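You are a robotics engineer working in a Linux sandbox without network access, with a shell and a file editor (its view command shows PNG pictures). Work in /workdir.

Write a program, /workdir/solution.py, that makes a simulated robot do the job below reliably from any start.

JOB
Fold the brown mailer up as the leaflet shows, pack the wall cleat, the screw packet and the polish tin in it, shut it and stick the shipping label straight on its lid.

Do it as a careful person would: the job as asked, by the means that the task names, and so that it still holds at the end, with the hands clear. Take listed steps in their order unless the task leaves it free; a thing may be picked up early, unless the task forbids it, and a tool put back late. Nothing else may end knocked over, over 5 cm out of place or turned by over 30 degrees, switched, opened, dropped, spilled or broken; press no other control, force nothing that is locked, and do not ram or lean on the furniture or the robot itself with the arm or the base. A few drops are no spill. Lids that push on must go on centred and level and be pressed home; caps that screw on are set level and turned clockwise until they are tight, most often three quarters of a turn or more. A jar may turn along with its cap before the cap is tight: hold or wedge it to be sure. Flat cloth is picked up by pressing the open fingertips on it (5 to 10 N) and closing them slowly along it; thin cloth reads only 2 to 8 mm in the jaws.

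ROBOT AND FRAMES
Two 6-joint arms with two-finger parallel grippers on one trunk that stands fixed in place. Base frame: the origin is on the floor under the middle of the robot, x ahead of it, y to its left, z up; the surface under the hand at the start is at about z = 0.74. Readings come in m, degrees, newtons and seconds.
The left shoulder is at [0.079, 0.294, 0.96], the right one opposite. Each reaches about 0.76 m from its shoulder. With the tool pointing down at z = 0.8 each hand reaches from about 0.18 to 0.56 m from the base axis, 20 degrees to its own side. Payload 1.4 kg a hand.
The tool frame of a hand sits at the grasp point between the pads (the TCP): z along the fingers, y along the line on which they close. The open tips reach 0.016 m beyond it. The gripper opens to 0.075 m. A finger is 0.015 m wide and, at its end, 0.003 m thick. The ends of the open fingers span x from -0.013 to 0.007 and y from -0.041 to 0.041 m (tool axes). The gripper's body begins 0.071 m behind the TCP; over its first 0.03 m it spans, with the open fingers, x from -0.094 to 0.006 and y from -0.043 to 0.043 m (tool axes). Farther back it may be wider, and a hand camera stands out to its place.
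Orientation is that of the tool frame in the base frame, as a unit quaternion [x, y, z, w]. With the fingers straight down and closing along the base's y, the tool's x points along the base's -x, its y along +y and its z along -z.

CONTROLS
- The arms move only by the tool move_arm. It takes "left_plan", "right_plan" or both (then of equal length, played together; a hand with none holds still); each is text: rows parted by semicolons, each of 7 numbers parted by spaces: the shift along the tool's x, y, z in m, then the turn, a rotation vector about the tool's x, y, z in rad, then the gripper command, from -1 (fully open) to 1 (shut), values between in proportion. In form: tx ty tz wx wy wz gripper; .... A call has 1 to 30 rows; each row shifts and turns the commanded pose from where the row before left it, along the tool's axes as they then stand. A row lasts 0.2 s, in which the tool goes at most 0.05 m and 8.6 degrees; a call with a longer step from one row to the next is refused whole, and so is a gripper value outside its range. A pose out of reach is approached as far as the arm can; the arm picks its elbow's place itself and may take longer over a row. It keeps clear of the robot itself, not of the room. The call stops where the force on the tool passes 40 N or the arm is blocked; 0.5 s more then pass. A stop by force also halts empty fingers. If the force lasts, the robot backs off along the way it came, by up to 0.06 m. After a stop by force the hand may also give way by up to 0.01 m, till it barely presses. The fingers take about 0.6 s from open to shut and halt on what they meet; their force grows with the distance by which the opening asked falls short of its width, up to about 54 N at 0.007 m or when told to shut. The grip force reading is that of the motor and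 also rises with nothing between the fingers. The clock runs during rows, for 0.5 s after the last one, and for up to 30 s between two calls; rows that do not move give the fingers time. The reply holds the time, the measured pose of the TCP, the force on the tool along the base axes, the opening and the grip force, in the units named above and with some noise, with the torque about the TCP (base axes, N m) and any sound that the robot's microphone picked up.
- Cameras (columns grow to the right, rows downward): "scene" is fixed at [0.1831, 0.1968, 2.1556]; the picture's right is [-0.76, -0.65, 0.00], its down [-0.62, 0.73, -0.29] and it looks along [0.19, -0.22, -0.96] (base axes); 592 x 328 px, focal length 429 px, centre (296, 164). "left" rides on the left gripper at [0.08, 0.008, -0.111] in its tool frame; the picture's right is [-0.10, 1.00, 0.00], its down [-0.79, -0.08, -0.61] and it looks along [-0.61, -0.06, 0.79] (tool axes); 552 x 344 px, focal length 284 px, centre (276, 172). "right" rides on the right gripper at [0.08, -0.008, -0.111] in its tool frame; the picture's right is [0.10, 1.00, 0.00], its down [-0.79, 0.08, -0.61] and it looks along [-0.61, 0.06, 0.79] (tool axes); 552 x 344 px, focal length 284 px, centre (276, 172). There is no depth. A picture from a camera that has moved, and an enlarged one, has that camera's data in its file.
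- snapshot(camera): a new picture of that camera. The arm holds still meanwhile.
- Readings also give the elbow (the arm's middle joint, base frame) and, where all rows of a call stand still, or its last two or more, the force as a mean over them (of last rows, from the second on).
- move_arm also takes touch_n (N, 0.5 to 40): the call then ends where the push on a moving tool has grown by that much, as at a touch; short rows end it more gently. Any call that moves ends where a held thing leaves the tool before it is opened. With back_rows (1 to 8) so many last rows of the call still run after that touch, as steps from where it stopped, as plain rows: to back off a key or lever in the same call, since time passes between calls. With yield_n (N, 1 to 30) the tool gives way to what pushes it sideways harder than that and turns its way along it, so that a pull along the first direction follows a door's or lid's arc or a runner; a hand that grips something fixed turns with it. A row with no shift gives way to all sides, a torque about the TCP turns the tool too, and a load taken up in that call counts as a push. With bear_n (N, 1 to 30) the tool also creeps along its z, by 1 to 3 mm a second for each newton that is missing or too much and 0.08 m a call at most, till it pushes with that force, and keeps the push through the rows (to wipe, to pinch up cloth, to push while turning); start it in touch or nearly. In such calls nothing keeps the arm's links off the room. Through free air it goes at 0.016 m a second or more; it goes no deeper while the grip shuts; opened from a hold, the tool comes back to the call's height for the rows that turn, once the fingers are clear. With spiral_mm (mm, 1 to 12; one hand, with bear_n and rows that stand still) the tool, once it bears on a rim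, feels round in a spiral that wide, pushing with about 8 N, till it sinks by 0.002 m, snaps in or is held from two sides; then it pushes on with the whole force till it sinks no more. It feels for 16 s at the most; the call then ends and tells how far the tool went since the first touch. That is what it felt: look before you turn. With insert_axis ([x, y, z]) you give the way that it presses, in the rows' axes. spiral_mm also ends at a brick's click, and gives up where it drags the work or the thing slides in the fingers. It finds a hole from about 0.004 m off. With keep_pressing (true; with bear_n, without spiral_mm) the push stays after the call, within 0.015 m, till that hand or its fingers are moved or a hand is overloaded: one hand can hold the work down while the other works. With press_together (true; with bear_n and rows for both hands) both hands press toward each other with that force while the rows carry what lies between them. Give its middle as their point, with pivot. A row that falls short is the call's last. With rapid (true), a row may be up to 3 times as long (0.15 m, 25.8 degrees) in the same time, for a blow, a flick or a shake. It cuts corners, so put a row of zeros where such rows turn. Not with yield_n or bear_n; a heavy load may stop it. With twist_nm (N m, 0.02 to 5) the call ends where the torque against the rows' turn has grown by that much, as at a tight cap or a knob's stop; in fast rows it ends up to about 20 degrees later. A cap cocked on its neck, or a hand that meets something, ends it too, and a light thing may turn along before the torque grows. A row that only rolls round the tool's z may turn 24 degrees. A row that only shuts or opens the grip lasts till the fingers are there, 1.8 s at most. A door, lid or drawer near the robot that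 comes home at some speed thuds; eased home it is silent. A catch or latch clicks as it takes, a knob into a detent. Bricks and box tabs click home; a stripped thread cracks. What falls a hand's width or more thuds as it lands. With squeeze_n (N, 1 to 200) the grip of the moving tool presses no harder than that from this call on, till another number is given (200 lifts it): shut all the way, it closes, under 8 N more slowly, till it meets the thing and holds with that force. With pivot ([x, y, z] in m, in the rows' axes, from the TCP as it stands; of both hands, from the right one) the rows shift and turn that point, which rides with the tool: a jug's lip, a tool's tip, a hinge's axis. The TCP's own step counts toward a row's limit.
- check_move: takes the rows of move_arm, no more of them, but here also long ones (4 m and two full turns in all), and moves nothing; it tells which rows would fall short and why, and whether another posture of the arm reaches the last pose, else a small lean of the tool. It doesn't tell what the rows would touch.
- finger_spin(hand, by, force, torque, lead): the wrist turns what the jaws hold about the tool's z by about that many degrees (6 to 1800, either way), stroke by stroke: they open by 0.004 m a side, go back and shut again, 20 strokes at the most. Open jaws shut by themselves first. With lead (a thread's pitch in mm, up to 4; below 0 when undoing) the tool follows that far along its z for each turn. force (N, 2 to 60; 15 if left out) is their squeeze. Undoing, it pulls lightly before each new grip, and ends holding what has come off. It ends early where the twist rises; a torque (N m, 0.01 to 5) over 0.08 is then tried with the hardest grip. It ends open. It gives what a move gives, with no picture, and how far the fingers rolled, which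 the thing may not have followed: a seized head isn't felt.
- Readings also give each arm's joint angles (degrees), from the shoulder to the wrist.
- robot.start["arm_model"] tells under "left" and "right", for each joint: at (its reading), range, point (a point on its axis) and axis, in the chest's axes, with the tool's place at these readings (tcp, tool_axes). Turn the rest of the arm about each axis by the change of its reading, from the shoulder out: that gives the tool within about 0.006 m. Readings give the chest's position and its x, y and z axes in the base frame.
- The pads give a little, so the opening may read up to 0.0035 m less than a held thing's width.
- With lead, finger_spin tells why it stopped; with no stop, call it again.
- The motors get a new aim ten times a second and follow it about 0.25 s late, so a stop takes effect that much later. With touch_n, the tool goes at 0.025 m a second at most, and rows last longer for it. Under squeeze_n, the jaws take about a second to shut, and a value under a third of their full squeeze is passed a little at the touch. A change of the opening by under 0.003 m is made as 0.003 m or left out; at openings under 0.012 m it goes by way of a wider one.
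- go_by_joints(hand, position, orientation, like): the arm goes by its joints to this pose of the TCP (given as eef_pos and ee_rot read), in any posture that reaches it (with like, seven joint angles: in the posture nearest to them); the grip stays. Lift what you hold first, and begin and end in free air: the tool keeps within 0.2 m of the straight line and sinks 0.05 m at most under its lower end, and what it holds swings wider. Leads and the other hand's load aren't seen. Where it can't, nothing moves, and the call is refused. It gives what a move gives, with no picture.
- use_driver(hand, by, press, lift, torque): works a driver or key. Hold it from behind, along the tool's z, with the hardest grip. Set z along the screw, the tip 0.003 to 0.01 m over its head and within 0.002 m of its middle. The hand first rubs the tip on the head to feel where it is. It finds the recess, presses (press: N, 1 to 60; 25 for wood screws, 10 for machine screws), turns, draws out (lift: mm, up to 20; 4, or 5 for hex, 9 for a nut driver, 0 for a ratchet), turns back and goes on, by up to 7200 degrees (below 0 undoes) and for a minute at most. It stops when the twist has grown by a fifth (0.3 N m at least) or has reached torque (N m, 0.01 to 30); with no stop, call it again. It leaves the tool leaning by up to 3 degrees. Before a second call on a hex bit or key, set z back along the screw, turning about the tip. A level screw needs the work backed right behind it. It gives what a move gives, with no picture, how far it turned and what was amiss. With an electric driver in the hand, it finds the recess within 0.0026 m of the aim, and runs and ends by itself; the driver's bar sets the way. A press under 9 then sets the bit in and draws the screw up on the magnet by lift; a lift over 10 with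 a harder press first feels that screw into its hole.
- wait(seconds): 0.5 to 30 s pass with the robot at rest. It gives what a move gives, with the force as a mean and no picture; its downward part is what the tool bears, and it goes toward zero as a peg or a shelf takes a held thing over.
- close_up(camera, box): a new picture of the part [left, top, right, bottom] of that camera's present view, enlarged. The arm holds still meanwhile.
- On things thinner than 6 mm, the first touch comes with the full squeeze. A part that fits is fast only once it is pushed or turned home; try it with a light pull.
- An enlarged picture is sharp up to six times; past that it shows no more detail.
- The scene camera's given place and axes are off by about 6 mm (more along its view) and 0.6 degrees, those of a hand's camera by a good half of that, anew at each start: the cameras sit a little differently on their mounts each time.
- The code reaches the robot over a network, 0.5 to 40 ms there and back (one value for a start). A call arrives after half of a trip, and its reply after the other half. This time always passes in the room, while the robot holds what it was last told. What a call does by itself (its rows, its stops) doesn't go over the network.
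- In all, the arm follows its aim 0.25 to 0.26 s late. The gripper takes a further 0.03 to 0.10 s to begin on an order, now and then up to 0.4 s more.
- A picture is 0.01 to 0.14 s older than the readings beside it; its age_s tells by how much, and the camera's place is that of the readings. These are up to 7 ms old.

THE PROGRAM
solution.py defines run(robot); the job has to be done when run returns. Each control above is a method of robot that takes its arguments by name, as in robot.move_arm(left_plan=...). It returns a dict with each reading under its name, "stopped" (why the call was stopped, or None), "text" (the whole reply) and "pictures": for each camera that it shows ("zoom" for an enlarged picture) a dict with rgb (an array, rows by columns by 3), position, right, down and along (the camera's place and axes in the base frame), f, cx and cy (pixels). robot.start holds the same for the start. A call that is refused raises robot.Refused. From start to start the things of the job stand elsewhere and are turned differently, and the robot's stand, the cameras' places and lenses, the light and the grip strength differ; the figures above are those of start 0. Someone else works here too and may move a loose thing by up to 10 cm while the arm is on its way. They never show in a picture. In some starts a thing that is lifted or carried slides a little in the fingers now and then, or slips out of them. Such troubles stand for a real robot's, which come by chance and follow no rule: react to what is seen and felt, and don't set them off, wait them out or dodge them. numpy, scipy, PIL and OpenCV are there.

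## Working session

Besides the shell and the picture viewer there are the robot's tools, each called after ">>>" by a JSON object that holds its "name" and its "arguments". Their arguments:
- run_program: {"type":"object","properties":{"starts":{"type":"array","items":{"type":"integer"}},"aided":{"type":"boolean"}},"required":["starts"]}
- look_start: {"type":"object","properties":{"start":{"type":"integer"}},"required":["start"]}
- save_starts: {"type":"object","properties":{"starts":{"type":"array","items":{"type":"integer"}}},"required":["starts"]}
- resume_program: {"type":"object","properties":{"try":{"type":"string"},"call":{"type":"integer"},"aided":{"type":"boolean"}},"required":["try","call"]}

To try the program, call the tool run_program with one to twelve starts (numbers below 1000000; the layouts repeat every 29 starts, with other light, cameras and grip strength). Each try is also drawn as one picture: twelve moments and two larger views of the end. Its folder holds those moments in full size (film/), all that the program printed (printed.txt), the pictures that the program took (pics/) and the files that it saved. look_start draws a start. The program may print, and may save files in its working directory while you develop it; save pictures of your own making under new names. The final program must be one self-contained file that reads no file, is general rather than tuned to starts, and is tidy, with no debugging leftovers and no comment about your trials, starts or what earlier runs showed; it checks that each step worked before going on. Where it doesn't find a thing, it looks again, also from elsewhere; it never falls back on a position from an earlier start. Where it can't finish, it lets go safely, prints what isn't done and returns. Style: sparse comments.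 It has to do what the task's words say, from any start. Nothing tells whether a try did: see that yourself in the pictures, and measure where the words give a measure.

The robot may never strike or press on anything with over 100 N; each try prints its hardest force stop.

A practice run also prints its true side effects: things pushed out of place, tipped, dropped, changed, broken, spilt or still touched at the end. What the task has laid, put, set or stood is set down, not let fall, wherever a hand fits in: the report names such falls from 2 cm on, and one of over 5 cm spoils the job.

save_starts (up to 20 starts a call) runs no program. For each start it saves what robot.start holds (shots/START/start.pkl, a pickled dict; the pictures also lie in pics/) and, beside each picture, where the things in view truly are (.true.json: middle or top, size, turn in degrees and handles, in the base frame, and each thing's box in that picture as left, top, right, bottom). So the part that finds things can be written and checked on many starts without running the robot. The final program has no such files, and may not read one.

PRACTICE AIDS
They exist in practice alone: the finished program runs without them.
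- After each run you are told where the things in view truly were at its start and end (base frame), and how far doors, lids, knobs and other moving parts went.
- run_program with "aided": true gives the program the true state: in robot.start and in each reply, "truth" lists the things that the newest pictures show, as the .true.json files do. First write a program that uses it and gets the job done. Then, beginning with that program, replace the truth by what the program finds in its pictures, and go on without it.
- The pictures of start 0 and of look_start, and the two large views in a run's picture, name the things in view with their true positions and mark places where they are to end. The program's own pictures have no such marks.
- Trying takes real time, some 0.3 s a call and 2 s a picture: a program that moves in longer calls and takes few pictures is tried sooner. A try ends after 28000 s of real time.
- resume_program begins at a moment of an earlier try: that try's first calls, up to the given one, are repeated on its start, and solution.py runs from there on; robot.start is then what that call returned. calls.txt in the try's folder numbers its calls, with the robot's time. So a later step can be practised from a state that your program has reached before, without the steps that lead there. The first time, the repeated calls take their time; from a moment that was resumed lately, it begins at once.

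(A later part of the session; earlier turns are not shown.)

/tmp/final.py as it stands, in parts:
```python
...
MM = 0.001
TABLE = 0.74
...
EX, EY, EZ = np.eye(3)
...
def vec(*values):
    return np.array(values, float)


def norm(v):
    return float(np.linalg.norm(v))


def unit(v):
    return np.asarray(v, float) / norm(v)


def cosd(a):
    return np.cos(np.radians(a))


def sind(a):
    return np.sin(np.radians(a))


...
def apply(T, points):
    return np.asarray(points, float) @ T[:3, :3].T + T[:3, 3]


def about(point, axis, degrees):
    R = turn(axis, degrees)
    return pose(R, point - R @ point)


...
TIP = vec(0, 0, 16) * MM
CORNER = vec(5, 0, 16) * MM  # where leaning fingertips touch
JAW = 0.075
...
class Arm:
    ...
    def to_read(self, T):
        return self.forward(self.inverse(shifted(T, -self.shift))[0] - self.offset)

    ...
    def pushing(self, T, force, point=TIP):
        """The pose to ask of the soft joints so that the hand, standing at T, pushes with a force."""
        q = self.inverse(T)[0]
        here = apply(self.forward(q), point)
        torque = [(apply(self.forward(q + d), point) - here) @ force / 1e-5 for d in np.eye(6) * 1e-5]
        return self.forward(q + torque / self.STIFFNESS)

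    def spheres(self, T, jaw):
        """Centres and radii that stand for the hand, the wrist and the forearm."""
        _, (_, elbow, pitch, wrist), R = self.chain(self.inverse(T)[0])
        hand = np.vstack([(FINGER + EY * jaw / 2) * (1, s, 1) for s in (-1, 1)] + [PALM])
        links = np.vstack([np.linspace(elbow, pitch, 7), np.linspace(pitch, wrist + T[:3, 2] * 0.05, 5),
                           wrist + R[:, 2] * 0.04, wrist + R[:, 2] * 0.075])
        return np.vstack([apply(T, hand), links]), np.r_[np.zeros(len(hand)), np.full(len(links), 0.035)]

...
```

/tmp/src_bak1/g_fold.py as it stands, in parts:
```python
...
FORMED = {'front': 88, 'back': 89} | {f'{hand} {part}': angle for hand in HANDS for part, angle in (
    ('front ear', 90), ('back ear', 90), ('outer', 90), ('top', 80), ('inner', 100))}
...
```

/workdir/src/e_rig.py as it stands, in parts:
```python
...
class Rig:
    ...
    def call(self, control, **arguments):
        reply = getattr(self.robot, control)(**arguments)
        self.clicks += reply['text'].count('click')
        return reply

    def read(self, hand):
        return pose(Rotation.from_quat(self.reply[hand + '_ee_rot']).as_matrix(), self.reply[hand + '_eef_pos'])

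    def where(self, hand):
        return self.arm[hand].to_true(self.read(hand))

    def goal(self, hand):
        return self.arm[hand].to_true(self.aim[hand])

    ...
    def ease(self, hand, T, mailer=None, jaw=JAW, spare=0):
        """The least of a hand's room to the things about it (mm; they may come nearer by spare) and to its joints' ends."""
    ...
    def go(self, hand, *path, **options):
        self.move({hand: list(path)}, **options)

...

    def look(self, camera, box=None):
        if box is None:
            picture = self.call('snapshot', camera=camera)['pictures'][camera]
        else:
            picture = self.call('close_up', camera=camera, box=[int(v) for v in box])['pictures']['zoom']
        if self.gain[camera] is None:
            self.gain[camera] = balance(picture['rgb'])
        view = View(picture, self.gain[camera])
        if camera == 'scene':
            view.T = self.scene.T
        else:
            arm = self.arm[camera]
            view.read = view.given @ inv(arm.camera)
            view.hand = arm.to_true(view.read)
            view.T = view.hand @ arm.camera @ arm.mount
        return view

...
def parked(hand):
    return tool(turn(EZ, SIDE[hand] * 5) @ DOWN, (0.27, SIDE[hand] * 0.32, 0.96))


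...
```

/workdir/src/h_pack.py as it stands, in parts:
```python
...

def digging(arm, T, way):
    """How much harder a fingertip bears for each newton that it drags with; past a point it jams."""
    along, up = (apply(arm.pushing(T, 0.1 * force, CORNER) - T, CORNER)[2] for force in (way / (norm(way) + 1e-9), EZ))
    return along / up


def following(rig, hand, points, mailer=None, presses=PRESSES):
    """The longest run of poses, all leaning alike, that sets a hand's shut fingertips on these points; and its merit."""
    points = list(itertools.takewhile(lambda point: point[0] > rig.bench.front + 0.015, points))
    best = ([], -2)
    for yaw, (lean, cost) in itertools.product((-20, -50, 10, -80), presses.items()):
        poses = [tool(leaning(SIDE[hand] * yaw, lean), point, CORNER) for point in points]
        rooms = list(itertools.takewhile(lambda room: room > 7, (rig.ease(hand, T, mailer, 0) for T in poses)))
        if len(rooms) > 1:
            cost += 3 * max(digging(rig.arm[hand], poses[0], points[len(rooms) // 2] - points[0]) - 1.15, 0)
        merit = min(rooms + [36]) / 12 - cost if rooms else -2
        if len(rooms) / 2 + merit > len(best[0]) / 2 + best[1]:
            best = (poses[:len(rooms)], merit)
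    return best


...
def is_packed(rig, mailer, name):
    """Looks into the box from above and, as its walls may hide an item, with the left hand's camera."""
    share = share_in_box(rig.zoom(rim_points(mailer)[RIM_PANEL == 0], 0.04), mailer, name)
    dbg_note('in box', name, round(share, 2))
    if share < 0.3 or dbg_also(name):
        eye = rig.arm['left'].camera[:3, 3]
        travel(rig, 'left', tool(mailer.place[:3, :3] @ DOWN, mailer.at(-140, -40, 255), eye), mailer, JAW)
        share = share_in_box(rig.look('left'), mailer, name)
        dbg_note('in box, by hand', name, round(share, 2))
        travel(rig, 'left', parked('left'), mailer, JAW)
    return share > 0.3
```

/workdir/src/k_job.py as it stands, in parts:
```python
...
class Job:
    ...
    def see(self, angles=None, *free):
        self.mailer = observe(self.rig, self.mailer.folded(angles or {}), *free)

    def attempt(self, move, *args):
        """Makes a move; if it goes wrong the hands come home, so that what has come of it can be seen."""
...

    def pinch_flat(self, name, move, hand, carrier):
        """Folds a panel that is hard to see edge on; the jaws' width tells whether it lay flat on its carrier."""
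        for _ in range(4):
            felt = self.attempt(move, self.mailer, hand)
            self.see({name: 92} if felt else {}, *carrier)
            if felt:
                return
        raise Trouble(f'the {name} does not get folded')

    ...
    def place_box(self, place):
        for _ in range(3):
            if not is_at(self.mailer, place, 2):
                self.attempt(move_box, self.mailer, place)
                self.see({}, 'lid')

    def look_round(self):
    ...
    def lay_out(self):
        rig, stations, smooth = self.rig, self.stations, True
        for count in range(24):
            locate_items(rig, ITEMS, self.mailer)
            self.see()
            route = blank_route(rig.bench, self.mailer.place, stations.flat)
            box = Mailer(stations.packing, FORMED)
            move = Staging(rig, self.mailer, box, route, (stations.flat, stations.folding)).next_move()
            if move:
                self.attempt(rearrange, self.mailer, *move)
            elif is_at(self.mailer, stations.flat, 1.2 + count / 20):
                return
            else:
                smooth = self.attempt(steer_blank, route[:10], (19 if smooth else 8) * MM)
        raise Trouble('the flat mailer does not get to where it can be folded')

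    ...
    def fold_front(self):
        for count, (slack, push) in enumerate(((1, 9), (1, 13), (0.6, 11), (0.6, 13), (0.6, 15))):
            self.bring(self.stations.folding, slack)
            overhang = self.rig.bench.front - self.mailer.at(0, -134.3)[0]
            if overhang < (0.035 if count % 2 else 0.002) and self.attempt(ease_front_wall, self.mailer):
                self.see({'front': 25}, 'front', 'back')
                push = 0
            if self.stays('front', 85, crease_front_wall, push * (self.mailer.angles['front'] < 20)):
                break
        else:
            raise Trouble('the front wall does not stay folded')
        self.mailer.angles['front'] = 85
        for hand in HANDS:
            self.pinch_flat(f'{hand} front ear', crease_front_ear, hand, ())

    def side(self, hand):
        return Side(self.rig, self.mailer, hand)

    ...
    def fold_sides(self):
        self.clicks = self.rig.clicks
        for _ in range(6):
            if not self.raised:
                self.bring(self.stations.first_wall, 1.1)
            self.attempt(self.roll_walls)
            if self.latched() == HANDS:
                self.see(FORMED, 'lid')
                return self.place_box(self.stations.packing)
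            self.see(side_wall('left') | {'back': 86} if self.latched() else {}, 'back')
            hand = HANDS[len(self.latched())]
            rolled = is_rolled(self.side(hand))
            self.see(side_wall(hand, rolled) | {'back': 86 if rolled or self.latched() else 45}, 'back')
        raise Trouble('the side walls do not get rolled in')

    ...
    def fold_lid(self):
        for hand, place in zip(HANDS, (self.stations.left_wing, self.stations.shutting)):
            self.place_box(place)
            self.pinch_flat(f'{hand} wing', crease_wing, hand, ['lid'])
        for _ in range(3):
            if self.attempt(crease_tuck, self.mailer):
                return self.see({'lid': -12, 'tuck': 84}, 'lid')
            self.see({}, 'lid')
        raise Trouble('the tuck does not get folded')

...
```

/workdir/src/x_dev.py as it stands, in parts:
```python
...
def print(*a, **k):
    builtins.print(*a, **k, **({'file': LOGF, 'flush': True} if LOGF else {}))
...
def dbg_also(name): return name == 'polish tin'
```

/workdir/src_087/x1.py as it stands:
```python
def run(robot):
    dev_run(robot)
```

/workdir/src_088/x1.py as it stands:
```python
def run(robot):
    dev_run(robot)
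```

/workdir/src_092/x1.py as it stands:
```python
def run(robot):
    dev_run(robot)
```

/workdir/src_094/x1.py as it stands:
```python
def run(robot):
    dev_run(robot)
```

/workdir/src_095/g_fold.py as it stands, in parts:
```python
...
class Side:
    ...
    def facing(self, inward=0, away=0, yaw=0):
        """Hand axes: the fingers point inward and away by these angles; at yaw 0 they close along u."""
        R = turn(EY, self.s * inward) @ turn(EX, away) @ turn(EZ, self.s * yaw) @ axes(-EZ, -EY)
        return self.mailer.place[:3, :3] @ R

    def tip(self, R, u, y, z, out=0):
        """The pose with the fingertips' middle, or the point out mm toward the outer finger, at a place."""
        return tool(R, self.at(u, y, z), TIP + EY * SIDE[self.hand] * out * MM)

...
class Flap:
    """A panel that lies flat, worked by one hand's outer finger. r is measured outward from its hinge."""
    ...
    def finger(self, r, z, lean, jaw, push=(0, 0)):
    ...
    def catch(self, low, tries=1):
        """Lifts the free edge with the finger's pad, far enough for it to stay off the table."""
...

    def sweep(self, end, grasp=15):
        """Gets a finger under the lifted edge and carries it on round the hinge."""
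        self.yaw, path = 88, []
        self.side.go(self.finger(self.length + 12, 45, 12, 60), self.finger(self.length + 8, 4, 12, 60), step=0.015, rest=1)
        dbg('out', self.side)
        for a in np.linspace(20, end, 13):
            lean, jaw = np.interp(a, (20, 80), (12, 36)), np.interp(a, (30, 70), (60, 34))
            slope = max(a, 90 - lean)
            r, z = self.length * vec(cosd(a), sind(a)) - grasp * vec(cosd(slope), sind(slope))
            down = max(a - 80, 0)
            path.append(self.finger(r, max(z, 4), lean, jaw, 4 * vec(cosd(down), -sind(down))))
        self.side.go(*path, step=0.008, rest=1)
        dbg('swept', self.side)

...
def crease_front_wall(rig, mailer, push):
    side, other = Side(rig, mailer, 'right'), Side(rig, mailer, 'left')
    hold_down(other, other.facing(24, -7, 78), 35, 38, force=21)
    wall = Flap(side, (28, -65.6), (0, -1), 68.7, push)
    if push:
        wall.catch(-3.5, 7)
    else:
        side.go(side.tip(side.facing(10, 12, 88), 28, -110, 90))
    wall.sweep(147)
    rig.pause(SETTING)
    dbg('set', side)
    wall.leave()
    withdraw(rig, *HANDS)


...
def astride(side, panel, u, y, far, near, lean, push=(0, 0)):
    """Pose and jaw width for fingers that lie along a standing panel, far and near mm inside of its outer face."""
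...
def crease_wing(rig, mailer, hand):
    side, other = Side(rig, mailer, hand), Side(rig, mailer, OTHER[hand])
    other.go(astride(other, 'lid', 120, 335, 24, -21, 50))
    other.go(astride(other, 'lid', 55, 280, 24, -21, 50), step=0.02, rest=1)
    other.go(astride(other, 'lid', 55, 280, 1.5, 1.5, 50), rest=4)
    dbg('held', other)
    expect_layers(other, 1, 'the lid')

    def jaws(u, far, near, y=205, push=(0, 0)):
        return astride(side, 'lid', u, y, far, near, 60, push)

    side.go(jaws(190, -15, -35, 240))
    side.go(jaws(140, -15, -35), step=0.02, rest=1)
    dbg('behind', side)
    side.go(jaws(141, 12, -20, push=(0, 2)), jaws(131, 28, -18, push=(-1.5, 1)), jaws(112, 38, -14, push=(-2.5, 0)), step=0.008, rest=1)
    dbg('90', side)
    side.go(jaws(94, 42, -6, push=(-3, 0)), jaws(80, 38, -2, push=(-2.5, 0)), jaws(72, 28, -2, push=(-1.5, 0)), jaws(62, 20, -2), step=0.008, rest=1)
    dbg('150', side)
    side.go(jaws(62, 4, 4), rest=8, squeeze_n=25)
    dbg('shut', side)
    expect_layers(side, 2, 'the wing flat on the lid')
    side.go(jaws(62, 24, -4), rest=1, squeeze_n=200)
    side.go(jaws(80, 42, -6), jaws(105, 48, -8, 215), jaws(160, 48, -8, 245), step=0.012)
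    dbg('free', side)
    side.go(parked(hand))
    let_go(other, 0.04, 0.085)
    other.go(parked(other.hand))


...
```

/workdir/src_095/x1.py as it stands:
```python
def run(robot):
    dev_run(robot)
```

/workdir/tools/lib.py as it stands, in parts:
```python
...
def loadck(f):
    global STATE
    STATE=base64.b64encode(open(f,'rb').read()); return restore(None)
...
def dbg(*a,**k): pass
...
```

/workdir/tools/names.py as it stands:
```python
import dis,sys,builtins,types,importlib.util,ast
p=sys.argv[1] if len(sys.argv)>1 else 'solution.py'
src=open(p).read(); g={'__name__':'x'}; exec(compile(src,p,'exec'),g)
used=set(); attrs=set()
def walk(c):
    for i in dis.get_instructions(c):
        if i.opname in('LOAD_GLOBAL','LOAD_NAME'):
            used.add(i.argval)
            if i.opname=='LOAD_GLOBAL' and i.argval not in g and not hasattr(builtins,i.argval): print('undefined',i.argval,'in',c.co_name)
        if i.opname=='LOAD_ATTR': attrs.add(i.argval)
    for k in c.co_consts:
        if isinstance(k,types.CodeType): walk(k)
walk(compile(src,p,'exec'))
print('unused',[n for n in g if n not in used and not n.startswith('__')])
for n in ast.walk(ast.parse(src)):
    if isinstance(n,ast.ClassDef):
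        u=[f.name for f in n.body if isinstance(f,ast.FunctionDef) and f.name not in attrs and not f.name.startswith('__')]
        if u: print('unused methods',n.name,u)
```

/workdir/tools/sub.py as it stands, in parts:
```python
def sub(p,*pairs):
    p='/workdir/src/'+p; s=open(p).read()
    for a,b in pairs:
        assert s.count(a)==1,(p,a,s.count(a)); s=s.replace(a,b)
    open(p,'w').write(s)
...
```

```bash
cd /workdir && cp -r src src_096 && python3 - <<'EOF'
exec(open('/workdir/tools/sub.py').read())
sub('h_pack.py',
("""def digging(arm, T, way):
    \"\"\"How much harder a fingertip bears for each newton that it drags with; past a point it jams.\"\"\"
    along, up = (apply(arm.pushing(T, 0.1 * force, CORNER) - T, CORNER)[2] for force in (way / (norm(way) + 1e-9), EZ))
    return along / up
""","""def digging(arm, T):
    \"\"\"How much harder a fingertip may come to bear for each newton that it drags with; past a point it jams.\"\"\"
    x, y, z = (apply(arm.pushing(T, 0.1 * force, CORNER) - T, CORNER)[2] for force in (EX, EY, EZ))
    return np.hypot(x, y) / z
"""),
("""        if len(rooms) > 1:
            cost += 3 * max(digging(rig.arm[hand], poses[0], points[len(rooms) // 2] - points[0]) - 1.15, 0)
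        merit = min(rooms + [36]) / 12 - cost if rooms else -2
""","""        merit = min(rooms + [36]) / 12 - cost - 3 * max(digging(rig.arm[hand], poses[0]) - 1.5, 0) if rooms else -2
"""),
(" or dbg_also(name)",""))
sub('e_rig.py',
("""    def look(self, camera, box=None):
        if box is None:
            picture = self.call('snapshot', camera=camera)['pictures'][camera]
        else:
            picture = self.call('close_up', camera=camera, box=[int(v) for v in box])['pictures']['zoom']
""","""    def in_the_way(self):
        \"\"\"Whether the left arm is parked between the scene camera and the work.\"\"\"
        T, eye = self.goal('left'), self.scene.T[:3, 3]
        centres, radii = self.arm['left'].spheres(T, JAW)
        off = np.linalg.norm(np.cross(centres - eye, unit(vec(0.38, 0.06, TABLE + 0.03) - eye)), axis=1)
        return norm((T - parked('left'))[:3, 3]) < 0.02 and (off < radii + 0.03).any()

    def look(self, camera, box=None):
        swing = []
        if camera == 'scene' and self.in_the_way():
            swing = [about(self.arm['left'].base, EZ, angle) @ self.goal('left') for angle in (0, 24, 48, 72, 96)]
            self.go('left', *swing[1:], swing=8, rest=1)
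        if box is None:
            picture = self.call('snapshot', camera=camera)['pictures'][camera]
        else:
            picture = self.call('close_up', camera=camera, box=[int(v) for v in box])['pictures']['zoom']
        if swing:
            self.go('left', *swing[-2::-1], swing=8, rest=1)
"""))
sub('g_fold.py',
("""    def sweep(self, end, grasp=15):
        \"\"\"Gets a finger under the lifted edge and carries it on round the hinge.\"\"\"
        self.yaw, path = 88, []
        self.side.go(self.finger(self.length + 12, 45, 12, 60), self.finger(self.length + 8, 4, 12, 60), step=0.015, rest=1)
        dbg('out', self.side)
        for a in np.linspace(20, end, 13):
            lean, jaw = np.interp(a, (20, 80), (12, 36)), np.interp(a, (30, 70), (60, 34))
            slope = max(a, 90 - lean)
            r, z = self.length * vec(cosd(a), sind(a)) - grasp * vec(cosd(slope), sind(slope))
            down = max(a - 80, 0)
            path.append(self.finger(r, max(z, 4), lean, jaw, 4 * vec(cosd(down), -sind(down))))
        self.side.go(*path, step=0.008, rest=1)
""","""    def swung(self, a):
        \"\"\"The finger as it holds the panel at an angle.\"\"\"
        lean, jaw = np.interp(a, (20, 80), (12, 36)), np.interp(a, (30, 70), (60, 34))
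        slope, down = max(a, 90 - lean), max(a - 80, 0)
        r, z = self.length * vec(cosd(a), sind(a)) - 15 * vec(cosd(slope), sind(slope))
        return self.finger(r, max(z, 4), lean, jaw, 4 * vec(cosd(down), -sind(down)))

    def sweep(self, end):
        \"\"\"Gets a finger under the lifted edge and carries it on round the hinge.\"\"\"
        self.yaw = 88
        self.side.go(self.finger(self.length + 12, 45, 12, 60), self.finger(self.length + 8, 4, 12, 60), step=0.015, rest=1)
        dbg('out', self.side)
        self.side.go(*map(self.swung, np.linspace(20, end, 13)), step=0.008, rest=1)
"""),
("""    wall = Flap(side, (28, -65.6), (0, -1), 68.7, push)
    if push:
        wall.catch(-3.5, 7)
    else:
        side.go(side.tip(side.facing(10, 12, 88), 28, -110, 90))
    wall.sweep(147)
""","""    wall, start, held = Flap(side, (28, -65.6), (0, -1), 68.7, push), mailer.place, apply(rig.where('left'), TIP)

    def follow_blank():
        \"\"\"The push turns the blank a little and takes the holding finger along, which tells by how much.\"\"\"
        given = (apply(rig.where('left'), TIP) - held) @ start[:3, 1]
        mailer.place = start @ about(vec(-90, 38, 0) * MM, EZ, np.clip(given / MM, 0, 8))

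    if push:
        wall.catch(-3.5, 7)
        follow_blank()
    else:
        side.go(side.tip(side.facing(10, 12, 88), 28, -110, 90))
    wall.sweep(147)
    follow_blank()
    side.go(wall.swung(147), step=0.004, rest=1)
"""),
("""    other.go(astride(other, 'lid', 120, 335, 24, -21, 50))
    other.go(astride(other, 'lid', 55, 280, 24, -21, 50), step=0.02, rest=1)
""","""    other.go(astride(other, 'lid', 120, 335, 28, -27, 50))
    other.go(astride(other, 'lid', 55, 280, 28, -27, 50), step=0.02, rest=1)
"""))
sub('k_job.py',
("""    def pinch_flat(self, name, move, hand, carrier):
        \"\"\"Folds a panel that is hard to see edge on; the jaws' width tells whether it lay flat on its carrier.\"\"\"
        for _ in range(4):
            felt = self.attempt(move, self.mailer, hand)
            self.see({name: 92} if felt else {}, *carrier)
            if felt:
                return
""","""    def pinch_flat(self, name, move, hand):
        \"\"\"Folds a panel that is hard to see edge on; the jaws' width tells whether it lay flat on its carrier.\"\"\"
        for count in range(4):
            if self.attempt(move, self.mailer, hand):
                return self.see({name: 92, 'lid': 0})
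            self.see({'lid': 0}, *['lid'] * (move is crease_wing and count % 2))
"""),
("crease_front_ear, hand, ())","crease_front_ear, hand)"),
("crease_wing, hand, ['lid'])","crease_wing, hand)"),
("""                self.attempt(move_box, self.mailer, place)
                self.see({}, 'lid')""","""                self.attempt(move_box, self.mailer, place)
                self.see()"""),
("self.see(FORMED, 'lid')","self.see(FORMED)"),
("""            self.see({}, 'lid')
            if is_packed""","""            self.see()
            if is_packed"""))
EOF
python3 tools/build.py src/x1.py; python3 tools/names.py; python3 - <<'EOF'
exec(open('/workdir/tools/lib.py').read())
for d in sorted(glob.glob('/workdir/runs/09[4-6]_start*')+glob.glob('/workdir/runs/088_start9')):
    if os.path.exists(d+'/ck_1.pkl'):
        rig,st=loadck(d+'/ck_1.pkl'); rig.aim['left']=rig.arm['left'].to_read(parked('left'))
        if rig.in_the_way(): print(d,[round(rig.ease('left',about(rig.arm['left'].base,EZ,a)@parked('left'))) for a in (0,24,48,72,96)])
EOF
sed -n '/CK 2/,/CK 3/p' runs/096_start381/log.txt | cut -c1-150 | sed -n 18,30p; grep -h "swing\(48\|94\|71\|82\) " runs/096_*/log.txt | awk '{print $2,$3,$(NF-1)}' | tr '\n' ' '
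```

```text
undefined STATE in restore
unused ['dbg_also', 'run']
/workdir/runs/096_start379 [42, 42, 42, 42, 42]
/workdir/runs/096_start385 [30, 30, 30, 30, 30]
[156]   swept r [50.8 93.1 37.8] [-2.3 -0.8  3. ] w33.9 
[157]   flat r [52.8 92.3 14.9] [ 0.7 -3.7 18.3] w33.3 
[159]   free r [ 95.4 100.   93.9] [ 0.4  1.1 -1.8] w33.9 
[161] seen [280.5   3.6] -88.4 0.79 Rbe=92 | (280 3 -88 0) Lbe=91
[165]   swing12 r [103.2  53.8  44.7] [4.3 1.8 2. ] w2.1 
[166]   swing24 r [103.2  44.8  44.5] [ 3.5  0.2 11.4] w2.1 
[167]   swing36 r [103.2  35.6  42.5] [-1.9 -0.8 21.4] w2.1 
[168]   swing48 r [105.6  26.6  35.9] [-9.5 -3.1 33.3] w2.1 
[172]   lag [-2.2 -1.  -0. ] [-4.1 -0.3 -0. ]
[173]   lag [-1.8 -0.5 -0. ] [-3.7 -0.8 -0. ]
[178]   swing59 l [97.9 46.5 52. ] [ 3.6 -0.2 14.6] w2.1 
[179]   swing71 l [98.9 35.2 48.6] [-5.7  1.9 29.1] w2.1 
  [180] STOPPED stopped in row 3 (left hand): the force on the tool passed its limit at 44 N (the readings are from after the stop); the commanded pos
swing48 r ] swing71 l 20.2] swing82 l 10.5] swing94 l 13.3] swing48 r 8.8] swing71 l 21.4] swing82 l 12.9] swing94 l 14.6] swing48 r 10.3] swing71 l 19.5] swing82 l 12.2] swing94 l 14.5] swing48 r 33.3] swing71 l 29.1] swing48 r 7.5] swing71 l 16.5] swing82 l 10.3] swing94 l 8.1] swing48 r 7.4] swing71 l 17.6] swing82 l 11.3] swing94 l ] swing48 r 8.9] swing71 l 13.6] swing82 l 6.8] swing94 l 10.9] swing48 r 10.7] swing71 l 20.8] swing82 l 9.7] swing94 l 12.7] swing48 r ] swing71 l 17.4] swing82 l ] swing94 l 14.8] swing48 r 8.7] swing71 l 21.7] swing82 l 12.7] swing94 l 16.4] swing48 r 6.6] swing71 l 15.3] swing82 l 9.1] swing94 l 11.7] swing48 r 8.7] swing71 l 18.7] swing82 l 11.2] swing94 l 14.1] swing48 r 8.8] swing71 l 23.2] swing82 l 14.1] swing94 l 17.8] 
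```

```bash
cd /workdir && ls src && python3 tools/build.py src/x1.py && wc -l solution.py && python3 tools/names.py; ls runs | tail -15
```

```text
a_geom.py
b_arm.py
c_mailer.py
d_vision.py
d_wares.py
d_xlabel.py
e_rig.py
f_calib.py
f_plan.py
g_fold.py
h_pack.py
i_shut.py
j_label.py
k_job.py
x1.py
x2.py
x3.py
x4.py
x5.py
x_base.py
x_dev.py
y_run.py
2677 solution.py
undefined STATE in restore
unused ['dbg_also', 'run']
095_start373
095_start374
095_start376
096_start378
096_start379
096_start380
096_start381
096_start384
096_start385
096_start387
096_start390
096_start392
096_start394
096_start397
096_start399
```

>>> {"name": "run_program", "arguments": {"starts": [379,384,406,411,412,415,417,418,420,422,424,425], "aided": true}}

```text
start 379: the program ran to its end; ended at 1044 s after 538 calls; force stops 0; side effects: none; picture: runs/099_start379/film.png
truly, at the start (base frame, m): brown mailer middle [0.412, -0.055, 0.741], turned -107.0 degrees; wall cleat middle [0.42, 0.284, 0.748], turned 93.0 degrees; brown mailer inside top [0.416, -0.056, 0.743], turned -107.0 degrees; screw packet middle [0.62, 0.156, 0.748], turned -73.0 degrees; polish tin middle [0.552, 0.317, 0.748], turned -98.0 degrees; shipping label middle [0.49, -0.423, 0.815], turned -54.0 degrees; brown mailer left front ear middle [0.355, 0.097, 0.741], turned to -0.0 degrees (shut 90.0, open 0.0); brown mailer right front ear middle [0.28, -0.15, 0.741], turned to -0.0 degrees (shut 90.0, open 0.0); brown mailer left inner wall middle [0.474, 0.149, 0.741], turned to 0.0 degrees (shut 90.0, open 0.0); brown mailer left wall top middle [0.463, 0.113, 0.741], turned to 0.0 degrees (shut 90.0, open 0.0); brown mailer right outer wall middle [0.372, -0.187, 0.741],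 turned to 0.0 degrees (shut 90.0, open 0.0); brown mailer front wall middle [0.317, -0.026, 0.741], turned to 0.0 degrees (shut 90.0, open 0.0); brown mailer left outer wall middle [0.452, 0.077, 0.741], turned to 0.0 degrees (shut 90.0, open 0.0); brown mailer right wall top middle [0.361, -0.223, 0.741], turned to 0.0 degrees (shut 90.0, open 0.0); brown mailer right inner wall middle [0.35, -0.259, 0.741], turned to 0.0 degrees (shut 90.0, open 0.0); brown mailer right back ear middle [0.469, -0.208, 0.741], turned to 0.0 degrees (shut 90.0, open 0.0)
truly, at the end (base frame, m): brown mailer middle [0.333, -0.105, 0.741], turned -112.0 degrees; wall cleat middle [0.372, -0.117, 0.751], turned -22.0 degrees; brown mailer inside top [0.337, -0.106, 0.743], turned -112.0 degrees; screw packet middle [0.334, -0.058, 0.751], turned 159.0 degrees; polish tin middle [0.296, -0.133, 0.751], turned -121.0 degrees; shipping label middle [0.49, -0.423, 0.815], turned -54.0 degrees; brown mailer right lid wing middle [0.333, -0.203, 0.874], turned to 91.7 degrees (shut 90.0, open 0.0); brown mailer right wall top middle [0.296, -0.198, 0.811], turned to 81.8 degrees (shut 90.0, open 0.0); brown mailer tuck flap middle [0.359, -0.115, 0.939], turned to 84.1 degrees (shut 90.0, open 0.0); brown mailer right outer wall middle [0.295, -0.201, 0.776], turned to 89.7 degrees (shut 90.0, open 0.0); brown mailer right back ear middle [0.33, -0.211, 0.775], turned to 89.6 degrees (shut 90.0, open 0.0); brown mailer right inner wall middle [0.297, -0.194, 0.777], turned to 97.5 degrees (shut 90.0, open 0.0); brown mailer lid middle [0.391, -0.128, 0.874], turned to 3.7 degrees (shut 90.0, open 0.0); brown mailer back wall middle [0.394, -0.129, 0.776], turned to 89.4 degrees (shut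 90.0, open 0.0); brown mailer front wall middle [0.273, -0.08, 0.776], turned to 90.6 degrees (shut 90.0, open 0.0); brown mailer left lid wing middle [0.401, -0.034, 0.874], turned to 93.0 degrees (shut 90.0, open 0.0)
truly, parts that move: brown mailer left front ear turns from 90 (shut) to 0 (open) degrees: -0 at the start, -29.7 to 172 on the way, 89.6 at the end; brown mailer right front ear turns from 90 (shut) to 0 (open) degrees: -0 at the start, -29.7 to 172 on the way, 89.6 at the end; brown mailer left inner wall turns from 90 (shut) to 0 (open) degrees: 0 at the start, 0 to 104.5 on the way, 99.2 at the end; brown mailer left wall top turns from 90 (shut) to 0 (open) degrees: 0 at the start, -0.2 to 98.6 on the way, 81 at the end; brown mailer right outer wall turns from 90 (shut) to 0 (open) degrees: 0 at the start, 0 to 90.4 on the way, 89.7 at the end; brown mailer front wall turns from 90 (shut) to 0 (open) degrees: 0 at the start, 0 to 147.6 on the way, 90.6 at the end; brown mailer left outer wall turns from 90 (shut) to 0 (open) degrees: 0 at the start, 0 to 90.4 on the way, 89.7 at the end; brown mailer right wall top turns from 90 (shut) to 0 (open) degrees: 0 at the start, 0 to 98.2 on the way, 81.8 at the end
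FAILED shut 533 Trouble('the mailer does not look as it should')

start 384: the program ran to its end; ended at 830 s after 460 calls; force stops 0; side effects: none; picture: runs/099_start384/film.png
truly, at the start (base frame, m): brown mailer middle [0.376, -0.009, 0.741], turned -108.0 degrees; wall cleat middle [0.611, 0.212, 0.748], turned 127.0 degrees; brown mailer inside top [0.38, -0.01, 0.743], turned -108.0 degrees; screw packet middle [0.474, 0.35, 0.748], turned 19.0 degrees; polish tin middle [0.328, 0.372, 0.748], turned 16.0 degrees; shipping label middle [0.447, -0.383, 0.815], turned -107.0 degrees; brown mailer right outer wall middle [0.333, -0.14, 0.741], turned to 0.0 degrees (shut 90.0, open 0.0); brown mailer right front ear middle [0.242, -0.101, 0.741], turned to -0.0 degrees (shut 90.0, open 0.0); brown mailer right wall top middle [0.321, -0.176, 0.741], turned to 0.0 degrees (shut 90.0, open 0.0); brown mailer front wall middle [0.281, 0.022, 0.741], turned to 0.0 degrees (shut 90.0, open 0.0); brown mailer right inner wall middle [0.31, -0.212, 0.741], turned to 0.0 degrees (shut 90.0, open 0.0); brown mailer right back ear middle [0.43, -0.163, 0.741], turned to 0.0 degrees (shut 90.0, open 0.0); brown mailer back wall middle [0.471, -0.04, 0.741], turned to -0.0 degrees (shut 90.0, open 0.0); brown mailer left front ear middle [0.323, 0.145, 0.741], turned to -0.0 degrees (shut 90.0, open 0.0); brown mailer left outer wall middle [0.419, 0.122, 0.741], turned to 0.0 degrees (shut 90.0, open 0.0); brown mailer right lid wing middle [0.529, -0.183, 0.741], turned to 0.0 degrees (shut 90.0, open 0.0)
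truly, at the end (base frame, m): shipping label middle [0.368, -0.022, 0.81], turned -86.0 degrees; brown mailer left wall top middle [0.359, 0.101, 0.811], turned to 80.2 degrees (shut 90.0, open 0.0); brown mailer right wall top middle [0.372, -0.099, 0.811], turned to 80.3 degrees (shut 90.0, open 0.0); label feeder middle [0.479, -0.392, 0.777], turned -107.0 degrees; brown mailer right front ear middle [0.336, -0.101, 0.775], turned to 89.6 degrees (shut 90.0, open 0.0); brown mailer left outer wall middle [0.359, 0.105, 0.776], turned to 89.7 degrees (shut 90.0, open 0.0); brown mailer left inner wall middle [0.359, 0.097, 0.778], turned to 99.1 degrees (shut 90.0, open 0.0); brown mailer right outer wall middle [0.372, -0.102, 0.776], turned to 89.7 degrees (shut 90.0, open 0.0); brown mailer left lid wing middle [0.36, 0.092, 0.782], turned to 91.9 degrees (shut 90.0, open 0.0); brown mailer right inner wall middle [0.372, -0.095, 0.778], turned to 99.0 degrees (shut 90.0, open 0.0); brown mailer right lid wing middle [0.372, -0.089, 0.782], turned to 92.5 degrees (shut 90.0, open 0.0); brown mailer lid middle [0.366, 0.001, 0.808], turned to 90.9 degrees (shut 90.0, open 0.0); brown mailer front wall middle [0.3, -0.003, 0.776], turned to 89.3 degrees (shut 90.0, open 0.0); brown mailer tuck flap middle [0.303, -0.003, 0.775], turned to 88.7 degrees (shut 90.0, open 0.0); brown mailer back wall middle [0.43, 0.006, 0.776], turned to 91.0 degrees (shut 90.0, open 0.0); fence lock lever middle [0.64, 0.56, 0.935], turned to -0.0 degrees (shut 0.0, open 75.0)
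truly, parts that move: brown mailer right outer wall turns from 90 (shut) to 0 (open) degrees: 0 at the start, -0.2 to 90.4 on the way, 89.7 at the end; brown mailer right front ear turns from 90 (shut) to 0 (open) degrees: -0 at the start, -28.4 to 172 on the way, 89.6 at the end; brown mailer right wall top turns from 90 (shut) to 0 (open) degrees: 0 at the start, -0.1 to 98.1 on the way, 80.3 at the end; brown mailer front wall turns from 90 (shut) to 0 (open) degrees: 0 at the start, 0 to 147.3 on the way, 89.3 at the end; brown mailer right inner wall turns from 90 (shut) to 0 (open) degrees: 0 at the start, -0.1 to 110 on the way, 99 at the end; brown mailer right back ear turns from 90 (shut) to 0 (open) degrees: 0 at the start, 0 to 172 on the way, 89.6 at the end; brown mailer back wall turns from 90 (shut) to 0 (open) degrees: -0 at the start, -0 to 92 on the way, 91 at the end; brown mailer left front ear turns from 90 (shut) to 0 (open) degrees: -0 at the start, -28.4 to 172 on the way, 89.6 at the end
DONE 460

start 406: the program ran to its end; ended at 980 s after 556 calls; force stops 0; side effects: none; picture: runs/099_start406/film.png
truly, at the start (base frame, m): brown mailer middle [0.421, -0.071, 0.741], turned -73.0 degrees; wall cleat middle [0.398, 0.234, 0.748], turned -96.0 degrees; brown mailer inside top [0.425, -0.07, 0.743], turned -73.0 degrees; screw packet middle [0.592, 0.203, 0.748], turned -143.0 degrees; polish tin middle [0.391, 0.313, 0.748], turned -163.0 degrees; shipping label middle [0.534, -0.397, 0.815], turned -81.0 degrees; brown mailer front wall middle [0.325, -0.099, 0.741], turned to 0.0 degrees (shut 90.0, open 0.0); brown mailer right front ear middle [0.364, -0.223, 0.741], turned to -0.0 degrees (shut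 90.0, open 0.0); brown mailer left front ear middle [0.289, 0.025, 0.741], turned to -0.0 degrees (shut 90.0, open 0.0); brown mailer right outer wall middle [0.461, -0.203, 0.741], turned to 0.0 degrees (shut 90.0, open 0.0); brown mailer right wall top middle [0.471, -0.239, 0.741], turned to 0.0 degrees (shut 90.0, open 0.0); brown mailer left outer wall middle [0.381, 0.061, 0.741], turned to 0.0 degrees (shut 90.0, open 0.0); brown mailer right inner wall middle [0.482, -0.275, 0.741], turned to 0.0 degrees (shut 90.0, open 0.0); brown mailer back wall middle [0.517, -0.042, 0.741], turned to -0.0 degrees (shut 90.0, open 0.0); brown mailer left wall top middle [0.371, 0.098, 0.741], turned to 0.0 degrees (shut 90.0, open 0.0); brown mailer right back ear middle [0.553, -0.167, 0.741], turned to 0.0 degrees (shut 90.0, open 0.0)
truly, at the end (base frame, m): shipping label middle [0.378, -0.024, 0.81], turned -85.0 degrees; brown mailer left wall top middle [0.366, 0.101, 0.811], turned to 80.8 degrees (shut 90.0, open 0.0); brown mailer right wall top middle [0.38, -0.099, 0.811], turned to 81.6 degrees (shut 90.0, open 0.0); brown mailer left outer wall middle [0.366, 0.104, 0.776], turned to 89.7 degrees (shut 90.0, open 0.0); brown mailer right front ear middle [0.344, -0.102, 0.775], turned to 89.6 degrees (shut 90.0, open 0.0); brown mailer left inner wall middle [0.366, 0.097, 0.778], turned to 98.5 degrees (shut 90.0, open 0.0); brown mailer left lid wing middle [0.367, 0.091, 0.782], turned to 92.8 degrees (shut 90.0, open 0.0); brown mailer right outer wall middle [0.38, -0.103, 0.776], turned to 89.7 degrees (shut 90.0, open 0.0); brown mailer right inner wall middle [0.38, -0.095, 0.777], turned to 97.8 degrees (shut 90.0, open 0.0); brown mailer right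 lid wing middle [0.38, -0.09, 0.782], turned to 92.4 degrees (shut 90.0, open 0.0); label feeder middle [0.566, -0.392, 0.777], turned -81.0 degrees; brown mailer lid middle [0.373, 0.001, 0.808], turned to 90.9 degrees (shut 90.0, open 0.0); brown mailer front wall middle [0.307, -0.004, 0.776], turned to 89.3 degrees (shut 90.0, open 0.0); brown mailer tuck flap middle [0.31, -0.004, 0.775], turned to 88.8 degrees (shut 90.0, open 0.0); brown mailer back wall middle [0.438, 0.005, 0.776], turned to 91.1 degrees (shut 90.0, open 0.0)
truly, parts that move: brown mailer front wall turns from 90 (shut) to 0 (open) degrees: 0 at the start, -0.1 to 146.5 on the way, 89.3 at the end; brown mailer right front ear turns from 90 (shut) to 0 (open) degrees: -0 at the start, -27.8 to 172 on the way, 89.6 at the end; brown mailer left front ear turns from 90 (shut) to 0 (open) degrees: -0 at the start, -27.8 to 172 on the way, 89.6 at the end; brown mailer right outer wall turns from 90 (shut) to 0 (open) degrees: 0 at the start, 0 to 90.4 on the way, 89.7 at the end; brown mailer right wall top turns from 90 (shut) to 0 (open) degrees: 0 at the start, -0.4 to 98.1 on the way, 81.6 at the end; brown mailer left outer wall turns from 90 (shut) to 0 (open) degrees: 0 at the start, 0 to 90.4 on the way, 89.7 at the end; brown mailer right inner wall turns from 90 (shut) to 0 (open) degrees: 0 at the start, 0 to 104.9 on the way, 97.8 at the end; brown mailer back wall turns from 90 (shut) to 0 (open) degrees: -0 at the start, -0 to 92 on the way, 91.1 at the end
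DONE 556

start 411: the program ran to its end; ended at 1096 s after 641 calls; force stops 0; side effects: none; picture: runs/099_start411/film.png
truly, at the start (base frame, m): brown mailer middle [0.538, -0.093, 0.741], turned 80.0 degrees; wall cleat middle [0.316, 0.247, 0.748], turned -172.0 degrees; brown mailer inside top [0.534, -0.092, 0.743], turned 80.0 degrees; screw packet middle [0.583, 0.277, 0.748], turned -8.0 degrees; polish tin middle [0.479, 0.386, 0.748], turned 123.0 degrees; shipping label middle [0.335, -0.348, 0.815], turned -122.0 degrees; brown mailer lid middle [0.343, -0.058, 0.741], turned to 0.0 degrees (shut 90.0, open 0.0); brown mailer left lid wing middle [0.321, -0.174, 0.741], turned to 0.0 degrees (shut 90.0, open 0.0); brown mailer tuck flap middle [0.249, -0.041, 0.741], turned to -0.0 degrees (shut 90.0, open 0.0); brown mailer back wall middle [0.439, -0.075, 0.741], turned to -0.0 degrees (shut 90.0, open 0.0); brown mailer right lid wing middle [0.363, 0.058, 0.741], turned to 0.0 degrees (shut 90.0, open 0.0); brown mailer left back ear middle [0.418, -0.203, 0.741], turned to 0.0 degrees (shut 90.0, open 0.0); brown mailer right back ear middle [0.464, 0.052, 0.741], turned to 0.0 degrees (shut 90.0, open 0.0); brown mailer right inner wall middle [0.576, 0.117, 0.741], turned to 0.0 degrees (shut 90.0, open 0.0); brown mailer left outer wall middle [0.514, -0.229, 0.741], turned to 0.0 degrees (shut 90.0, open 0.0); brown mailer right wall top middle [0.569, 0.08, 0.741], turned to 0.0 degrees (shut 90.0, open 0.0)
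truly, at the end (base frame, m): brown mailer middle [0.365, -0.001, 0.741], turned -85.0 degrees; shipping label middle [0.363, -0.021, 0.81], turned -84.0 degrees; label feeder middle [0.363, -0.365, 0.777], turned -122.0 degrees; brown mailer left wall top middle [0.356, 0.098, 0.811], turned to 79.1 degrees (shut 90.0, open 0.0); brown mailer right wall top middle [0.374, -0.101, 0.811], turned to 81.5 degrees (shut 90.0, open 0.0); brown mailer right front ear middle [0.338, -0.104, 0.775], turned to 89.6 degrees (shut 90.0, open 0.0); brown mailer left outer wall middle [0.356, 0.102, 0.776], turned to 89.7 degrees (shut 90.0, open 0.0); brown mailer left inner wall middle [0.356, 0.095, 0.778], turned to 100.2 degrees (shut 90.0, open 0.0); brown mailer right outer wall middle [0.375, -0.104, 0.776], turned to 89.7 degrees (shut 90.0, open 0.0); brown mailer left lid wing middle [0.357, 0.089, 0.782], turned to 93.3 degrees (shut 90.0, open 0.0); brown mailer right inner wall middle [0.374, -0.097, 0.778], turned to 97.9 degrees (shut 90.0, open 0.0); brown mailer right lid wing middle [0.374, -0.092, 0.782], turned to 92.5 degrees (shut 90.0, open 0.0); brown mailer lid middle [0.365, -0.001, 0.808], turned to 91.0 degrees (shut 90.0, open 0.0); brown mailer front wall middle [0.3, -0.007, 0.776], turned to 89.3 degrees (shut 90.0, open 0.0); brown mailer tuck flap middle [0.303, -0.007, 0.775], turned to 88.6 degrees (shut 90.0, open 0.0); brown mailer back wall middle [0.43, 0.005, 0.776], turned to 91.0 degrees (shut 90.0, open 0.0)
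truly, parts that move: brown mailer lid turns from 90 (shut) to 0 (open) degrees: 0 at the start, -52.7 to 91.1 on the way, 91 at the end; brown mailer left lid wing turns from 90 (shut) to 0 (open) degrees: 0 at the start, 0 to 172 on the way, 93.3 at the end; brown mailer tuck flap turns from 90 (shut) to 0 (open) degrees: -0 at the start, -1 to 138.7 on the way, 88.6 at the end; brown mailer back wall turns from 90 (shut) to 0 (open) degrees: -0 at the start, -0.1 to 92 on the way, 91 at the end; brown mailer right lid wing turns from 90 (shut) to 0 (open) degrees: 0 at the start, 0 to 172 on the way, 92.5 at the end; brown mailer left back ear turns from 90 (shut) to 0 (open) degrees: 0 at the start, 0 to 172 on the way, 89.6 at the end; brown mailer right back ear turns from 90 (shut) to 0 (open) degrees: 0 at the start, 0 to 172 on the way, 89.6 at the end; brown mailer right inner wall turns from 90 (shut) to 0 (open) degrees: 0 at the start, 0 to 108.9 on the way, 97.9 at the end
DONE 641

start 412: the program ran to its end; ended at 950 s after 542 calls; force stops 0; side effects: none; picture: runs/099_start412/film.png
truly, at the start (base frame, m): brown mailer middle [0.439, -0.043, 0.741], turned -123.0 degrees; wall cleat middle [0.388, 0.258, 0.748], turned 148.0 degrees; brown mailer inside top [0.442, -0.045, 0.743], turned -123.0 degrees; screw packet middle [0.686, 0.08, 0.748], turned -4.0 degrees; polish tin middle [0.572, 0.244, 0.748], turned -33.0 degrees; shipping label middle [0.56, -0.459, 0.815], turned -115.0 degrees; brown mailer right front ear middle [0.286, -0.099, 0.741], turned to -0.0 degrees (shut 90.0, open 0.0); brown mailer right wall top middle [0.343, -0.191, 0.741], turned to 0.0 degrees (shut 90.0, open 0.0); brown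 mailer right outer wall middle [0.364, -0.159, 0.741], turned to 0.0 degrees (shut 90.0, open 0.0); brown mailer left front ear middle [0.426, 0.119, 0.741], turned to -0.0 degrees (shut 90.0, open 0.0); brown mailer front wall middle [0.355, 0.011, 0.741], turned to 0.0 degrees (shut 90.0, open 0.0); brown mailer right inner wall middle [0.323, -0.222, 0.741], turned to 0.0 degrees (shut 90.0, open 0.0); brown mailer right back ear middle [0.452, -0.205, 0.741], turned to 0.0 degrees (shut 90.0, open 0.0); brown mailer left outer wall middle [0.514, 0.073, 0.741], turned to 0.0 degrees (shut 90.0, open 0.0); brown mailer left wall top middle [0.534, 0.105, 0.741], turned to 0.0 degrees (shut 90.0, open 0.0); brown mailer back wall middle [0.523, -0.097, 0.741], turned to -0.0 degrees (shut 90.0, open 0.0)
truly, at the end (base frame, m): shipping label middle [0.367, -0.02, 0.81], turned -86.0 degrees; brown mailer left wall top middle [0.365, 0.102, 0.811], turned to 80.0 degrees (shut 90.0, open 0.0); brown mailer right wall top middle [0.376, -0.098, 0.811], turned to 80.2 degrees (shut 90.0, open 0.0); brown mailer left front ear middle [0.329, 0.1, 0.775], turned to 89.6 degrees (shut 90.0, open 0.0); brown mailer right front ear middle [0.339, -0.1, 0.775], turned to 89.6 degrees (shut 90.0, open 0.0); brown mailer left outer wall middle [0.365, 0.106, 0.776], turned to 89.7 degrees (shut 90.0, open 0.0); brown mailer left inner wall middle [0.366, 0.098, 0.778], turned to 99.3 degrees (shut 90.0, open 0.0); brown mailer left lid wing middle [0.366, 0.093, 0.782], turned to 92.1 degrees (shut 90.0, open 0.0); brown mailer right outer wall middle [0.376, -0.101, 0.776], turned to 89.7 degrees (shut 90.0, open 0.0); brown mailer right inner wall middle [0.376, -0.094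, 0.778], turned to 99.1 degrees (shut 90.0, open 0.0); brown mailer right lid wing middle [0.376, -0.089, 0.782], turned to 92.1 degrees (shut 90.0, open 0.0); brown mailer lid middle [0.371, 0.002, 0.808], turned to 91.0 degrees (shut 90.0, open 0.0); brown mailer front wall middle [0.305, -0.001, 0.776], turned to 89.3 degrees (shut 90.0, open 0.0); brown mailer tuck flap middle [0.308, -0.001, 0.775], turned to 88.6 degrees (shut 90.0, open 0.0); brown mailer back wall middle [0.435, 0.006, 0.776], turned to 91.0 degrees (shut 90.0, open 0.0); label feeder middle [0.59, -0.473, 0.777], turned -115.0 degrees
truly, parts that move: brown mailer right front ear turns from 90 (shut) to 0 (open) degrees: -0 at the start, -46.7 to 172 on the way, 89.6 at the end; brown mailer right wall top turns from 90 (shut) to 0 (open) degrees: 0 at the start, 0 to 98.1 on the way, 80.2 at the end; brown mailer right outer wall turns from 90 (shut) to 0 (open) degrees: 0 at the start, -0.5 to 90.4 on the way, 89.7 at the end; brown mailer left front ear turns from 90 (shut) to 0 (open) degrees: -0 at the start, -46.7 to 172 on the way, 89.6 at the end; brown mailer front wall turns from 90 (shut) to 0 (open) degrees: 0 at the start, 0 to 151.6 on the way, 89.3 at the end; brown mailer right inner wall turns from 90 (shut) to 0 (open) degrees: 0 at the start, 0 to 109.1 on the way, 99.1 at the end; brown mailer right back ear turns from 90 (shut) to 0 (open) degrees: 0 at the start, 0 to 172 on the way, 89.6 at the end; brown mailer left outer wall turns from 90 (shut) to 0 (open) degrees: 0 at the start, -0.2 to 90.4 on the way, 89.7 at the end
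DONE 542

start 415: the program ran to its end; ended at 828 s after 479 calls; force stops 0; side effects: none; picture: runs/099_start415/film.png
truly, at the start (base frame, m): brown mailer middle [0.383, -0.011, 0.741], turned -97.0 degrees; wall cleat middle [0.36, 0.33, 0.748], turned -104.0 degrees; brown mailer inside top [0.387, -0.012, 0.743], turned -97.0 degrees; screw packet middle [0.615, 0.357, 0.748], turned 31.0 degrees; polish tin middle [0.493, 0.355, 0.748], turned -54.0 degrees; shipping label middle [0.331, -0.395, 0.815], turned -73.0 degrees; label feeder middle [0.362, -0.385, 0.777], turned -73.0 degrees; brown mailer right inner wall middle [0.357, -0.223, 0.741], turned to 0.0 degrees (shut 90.0, open 0.0); brown mailer right wall top middle [0.361, -0.186, 0.741], turned to 0.0 degrees (shut 90.0, open 0.0); fence lock lever middle [0.64, 0.56, 0.935], turned to -0.0 degrees (shut 0.0, open 75.0); brown mailer right outer wall middle [0.366, -0.148, 0.741], turned to 0.0 degrees (shut 90.0, open 0.0); brown mailer right front ear middle [0.269, -0.127, 0.741], turned to -0.0 degrees (shut 90.0, open 0.0); brown mailer right back ear middle [0.465, -0.152, 0.741], turned to 0.0 degrees (shut 90.0, open 0.0)
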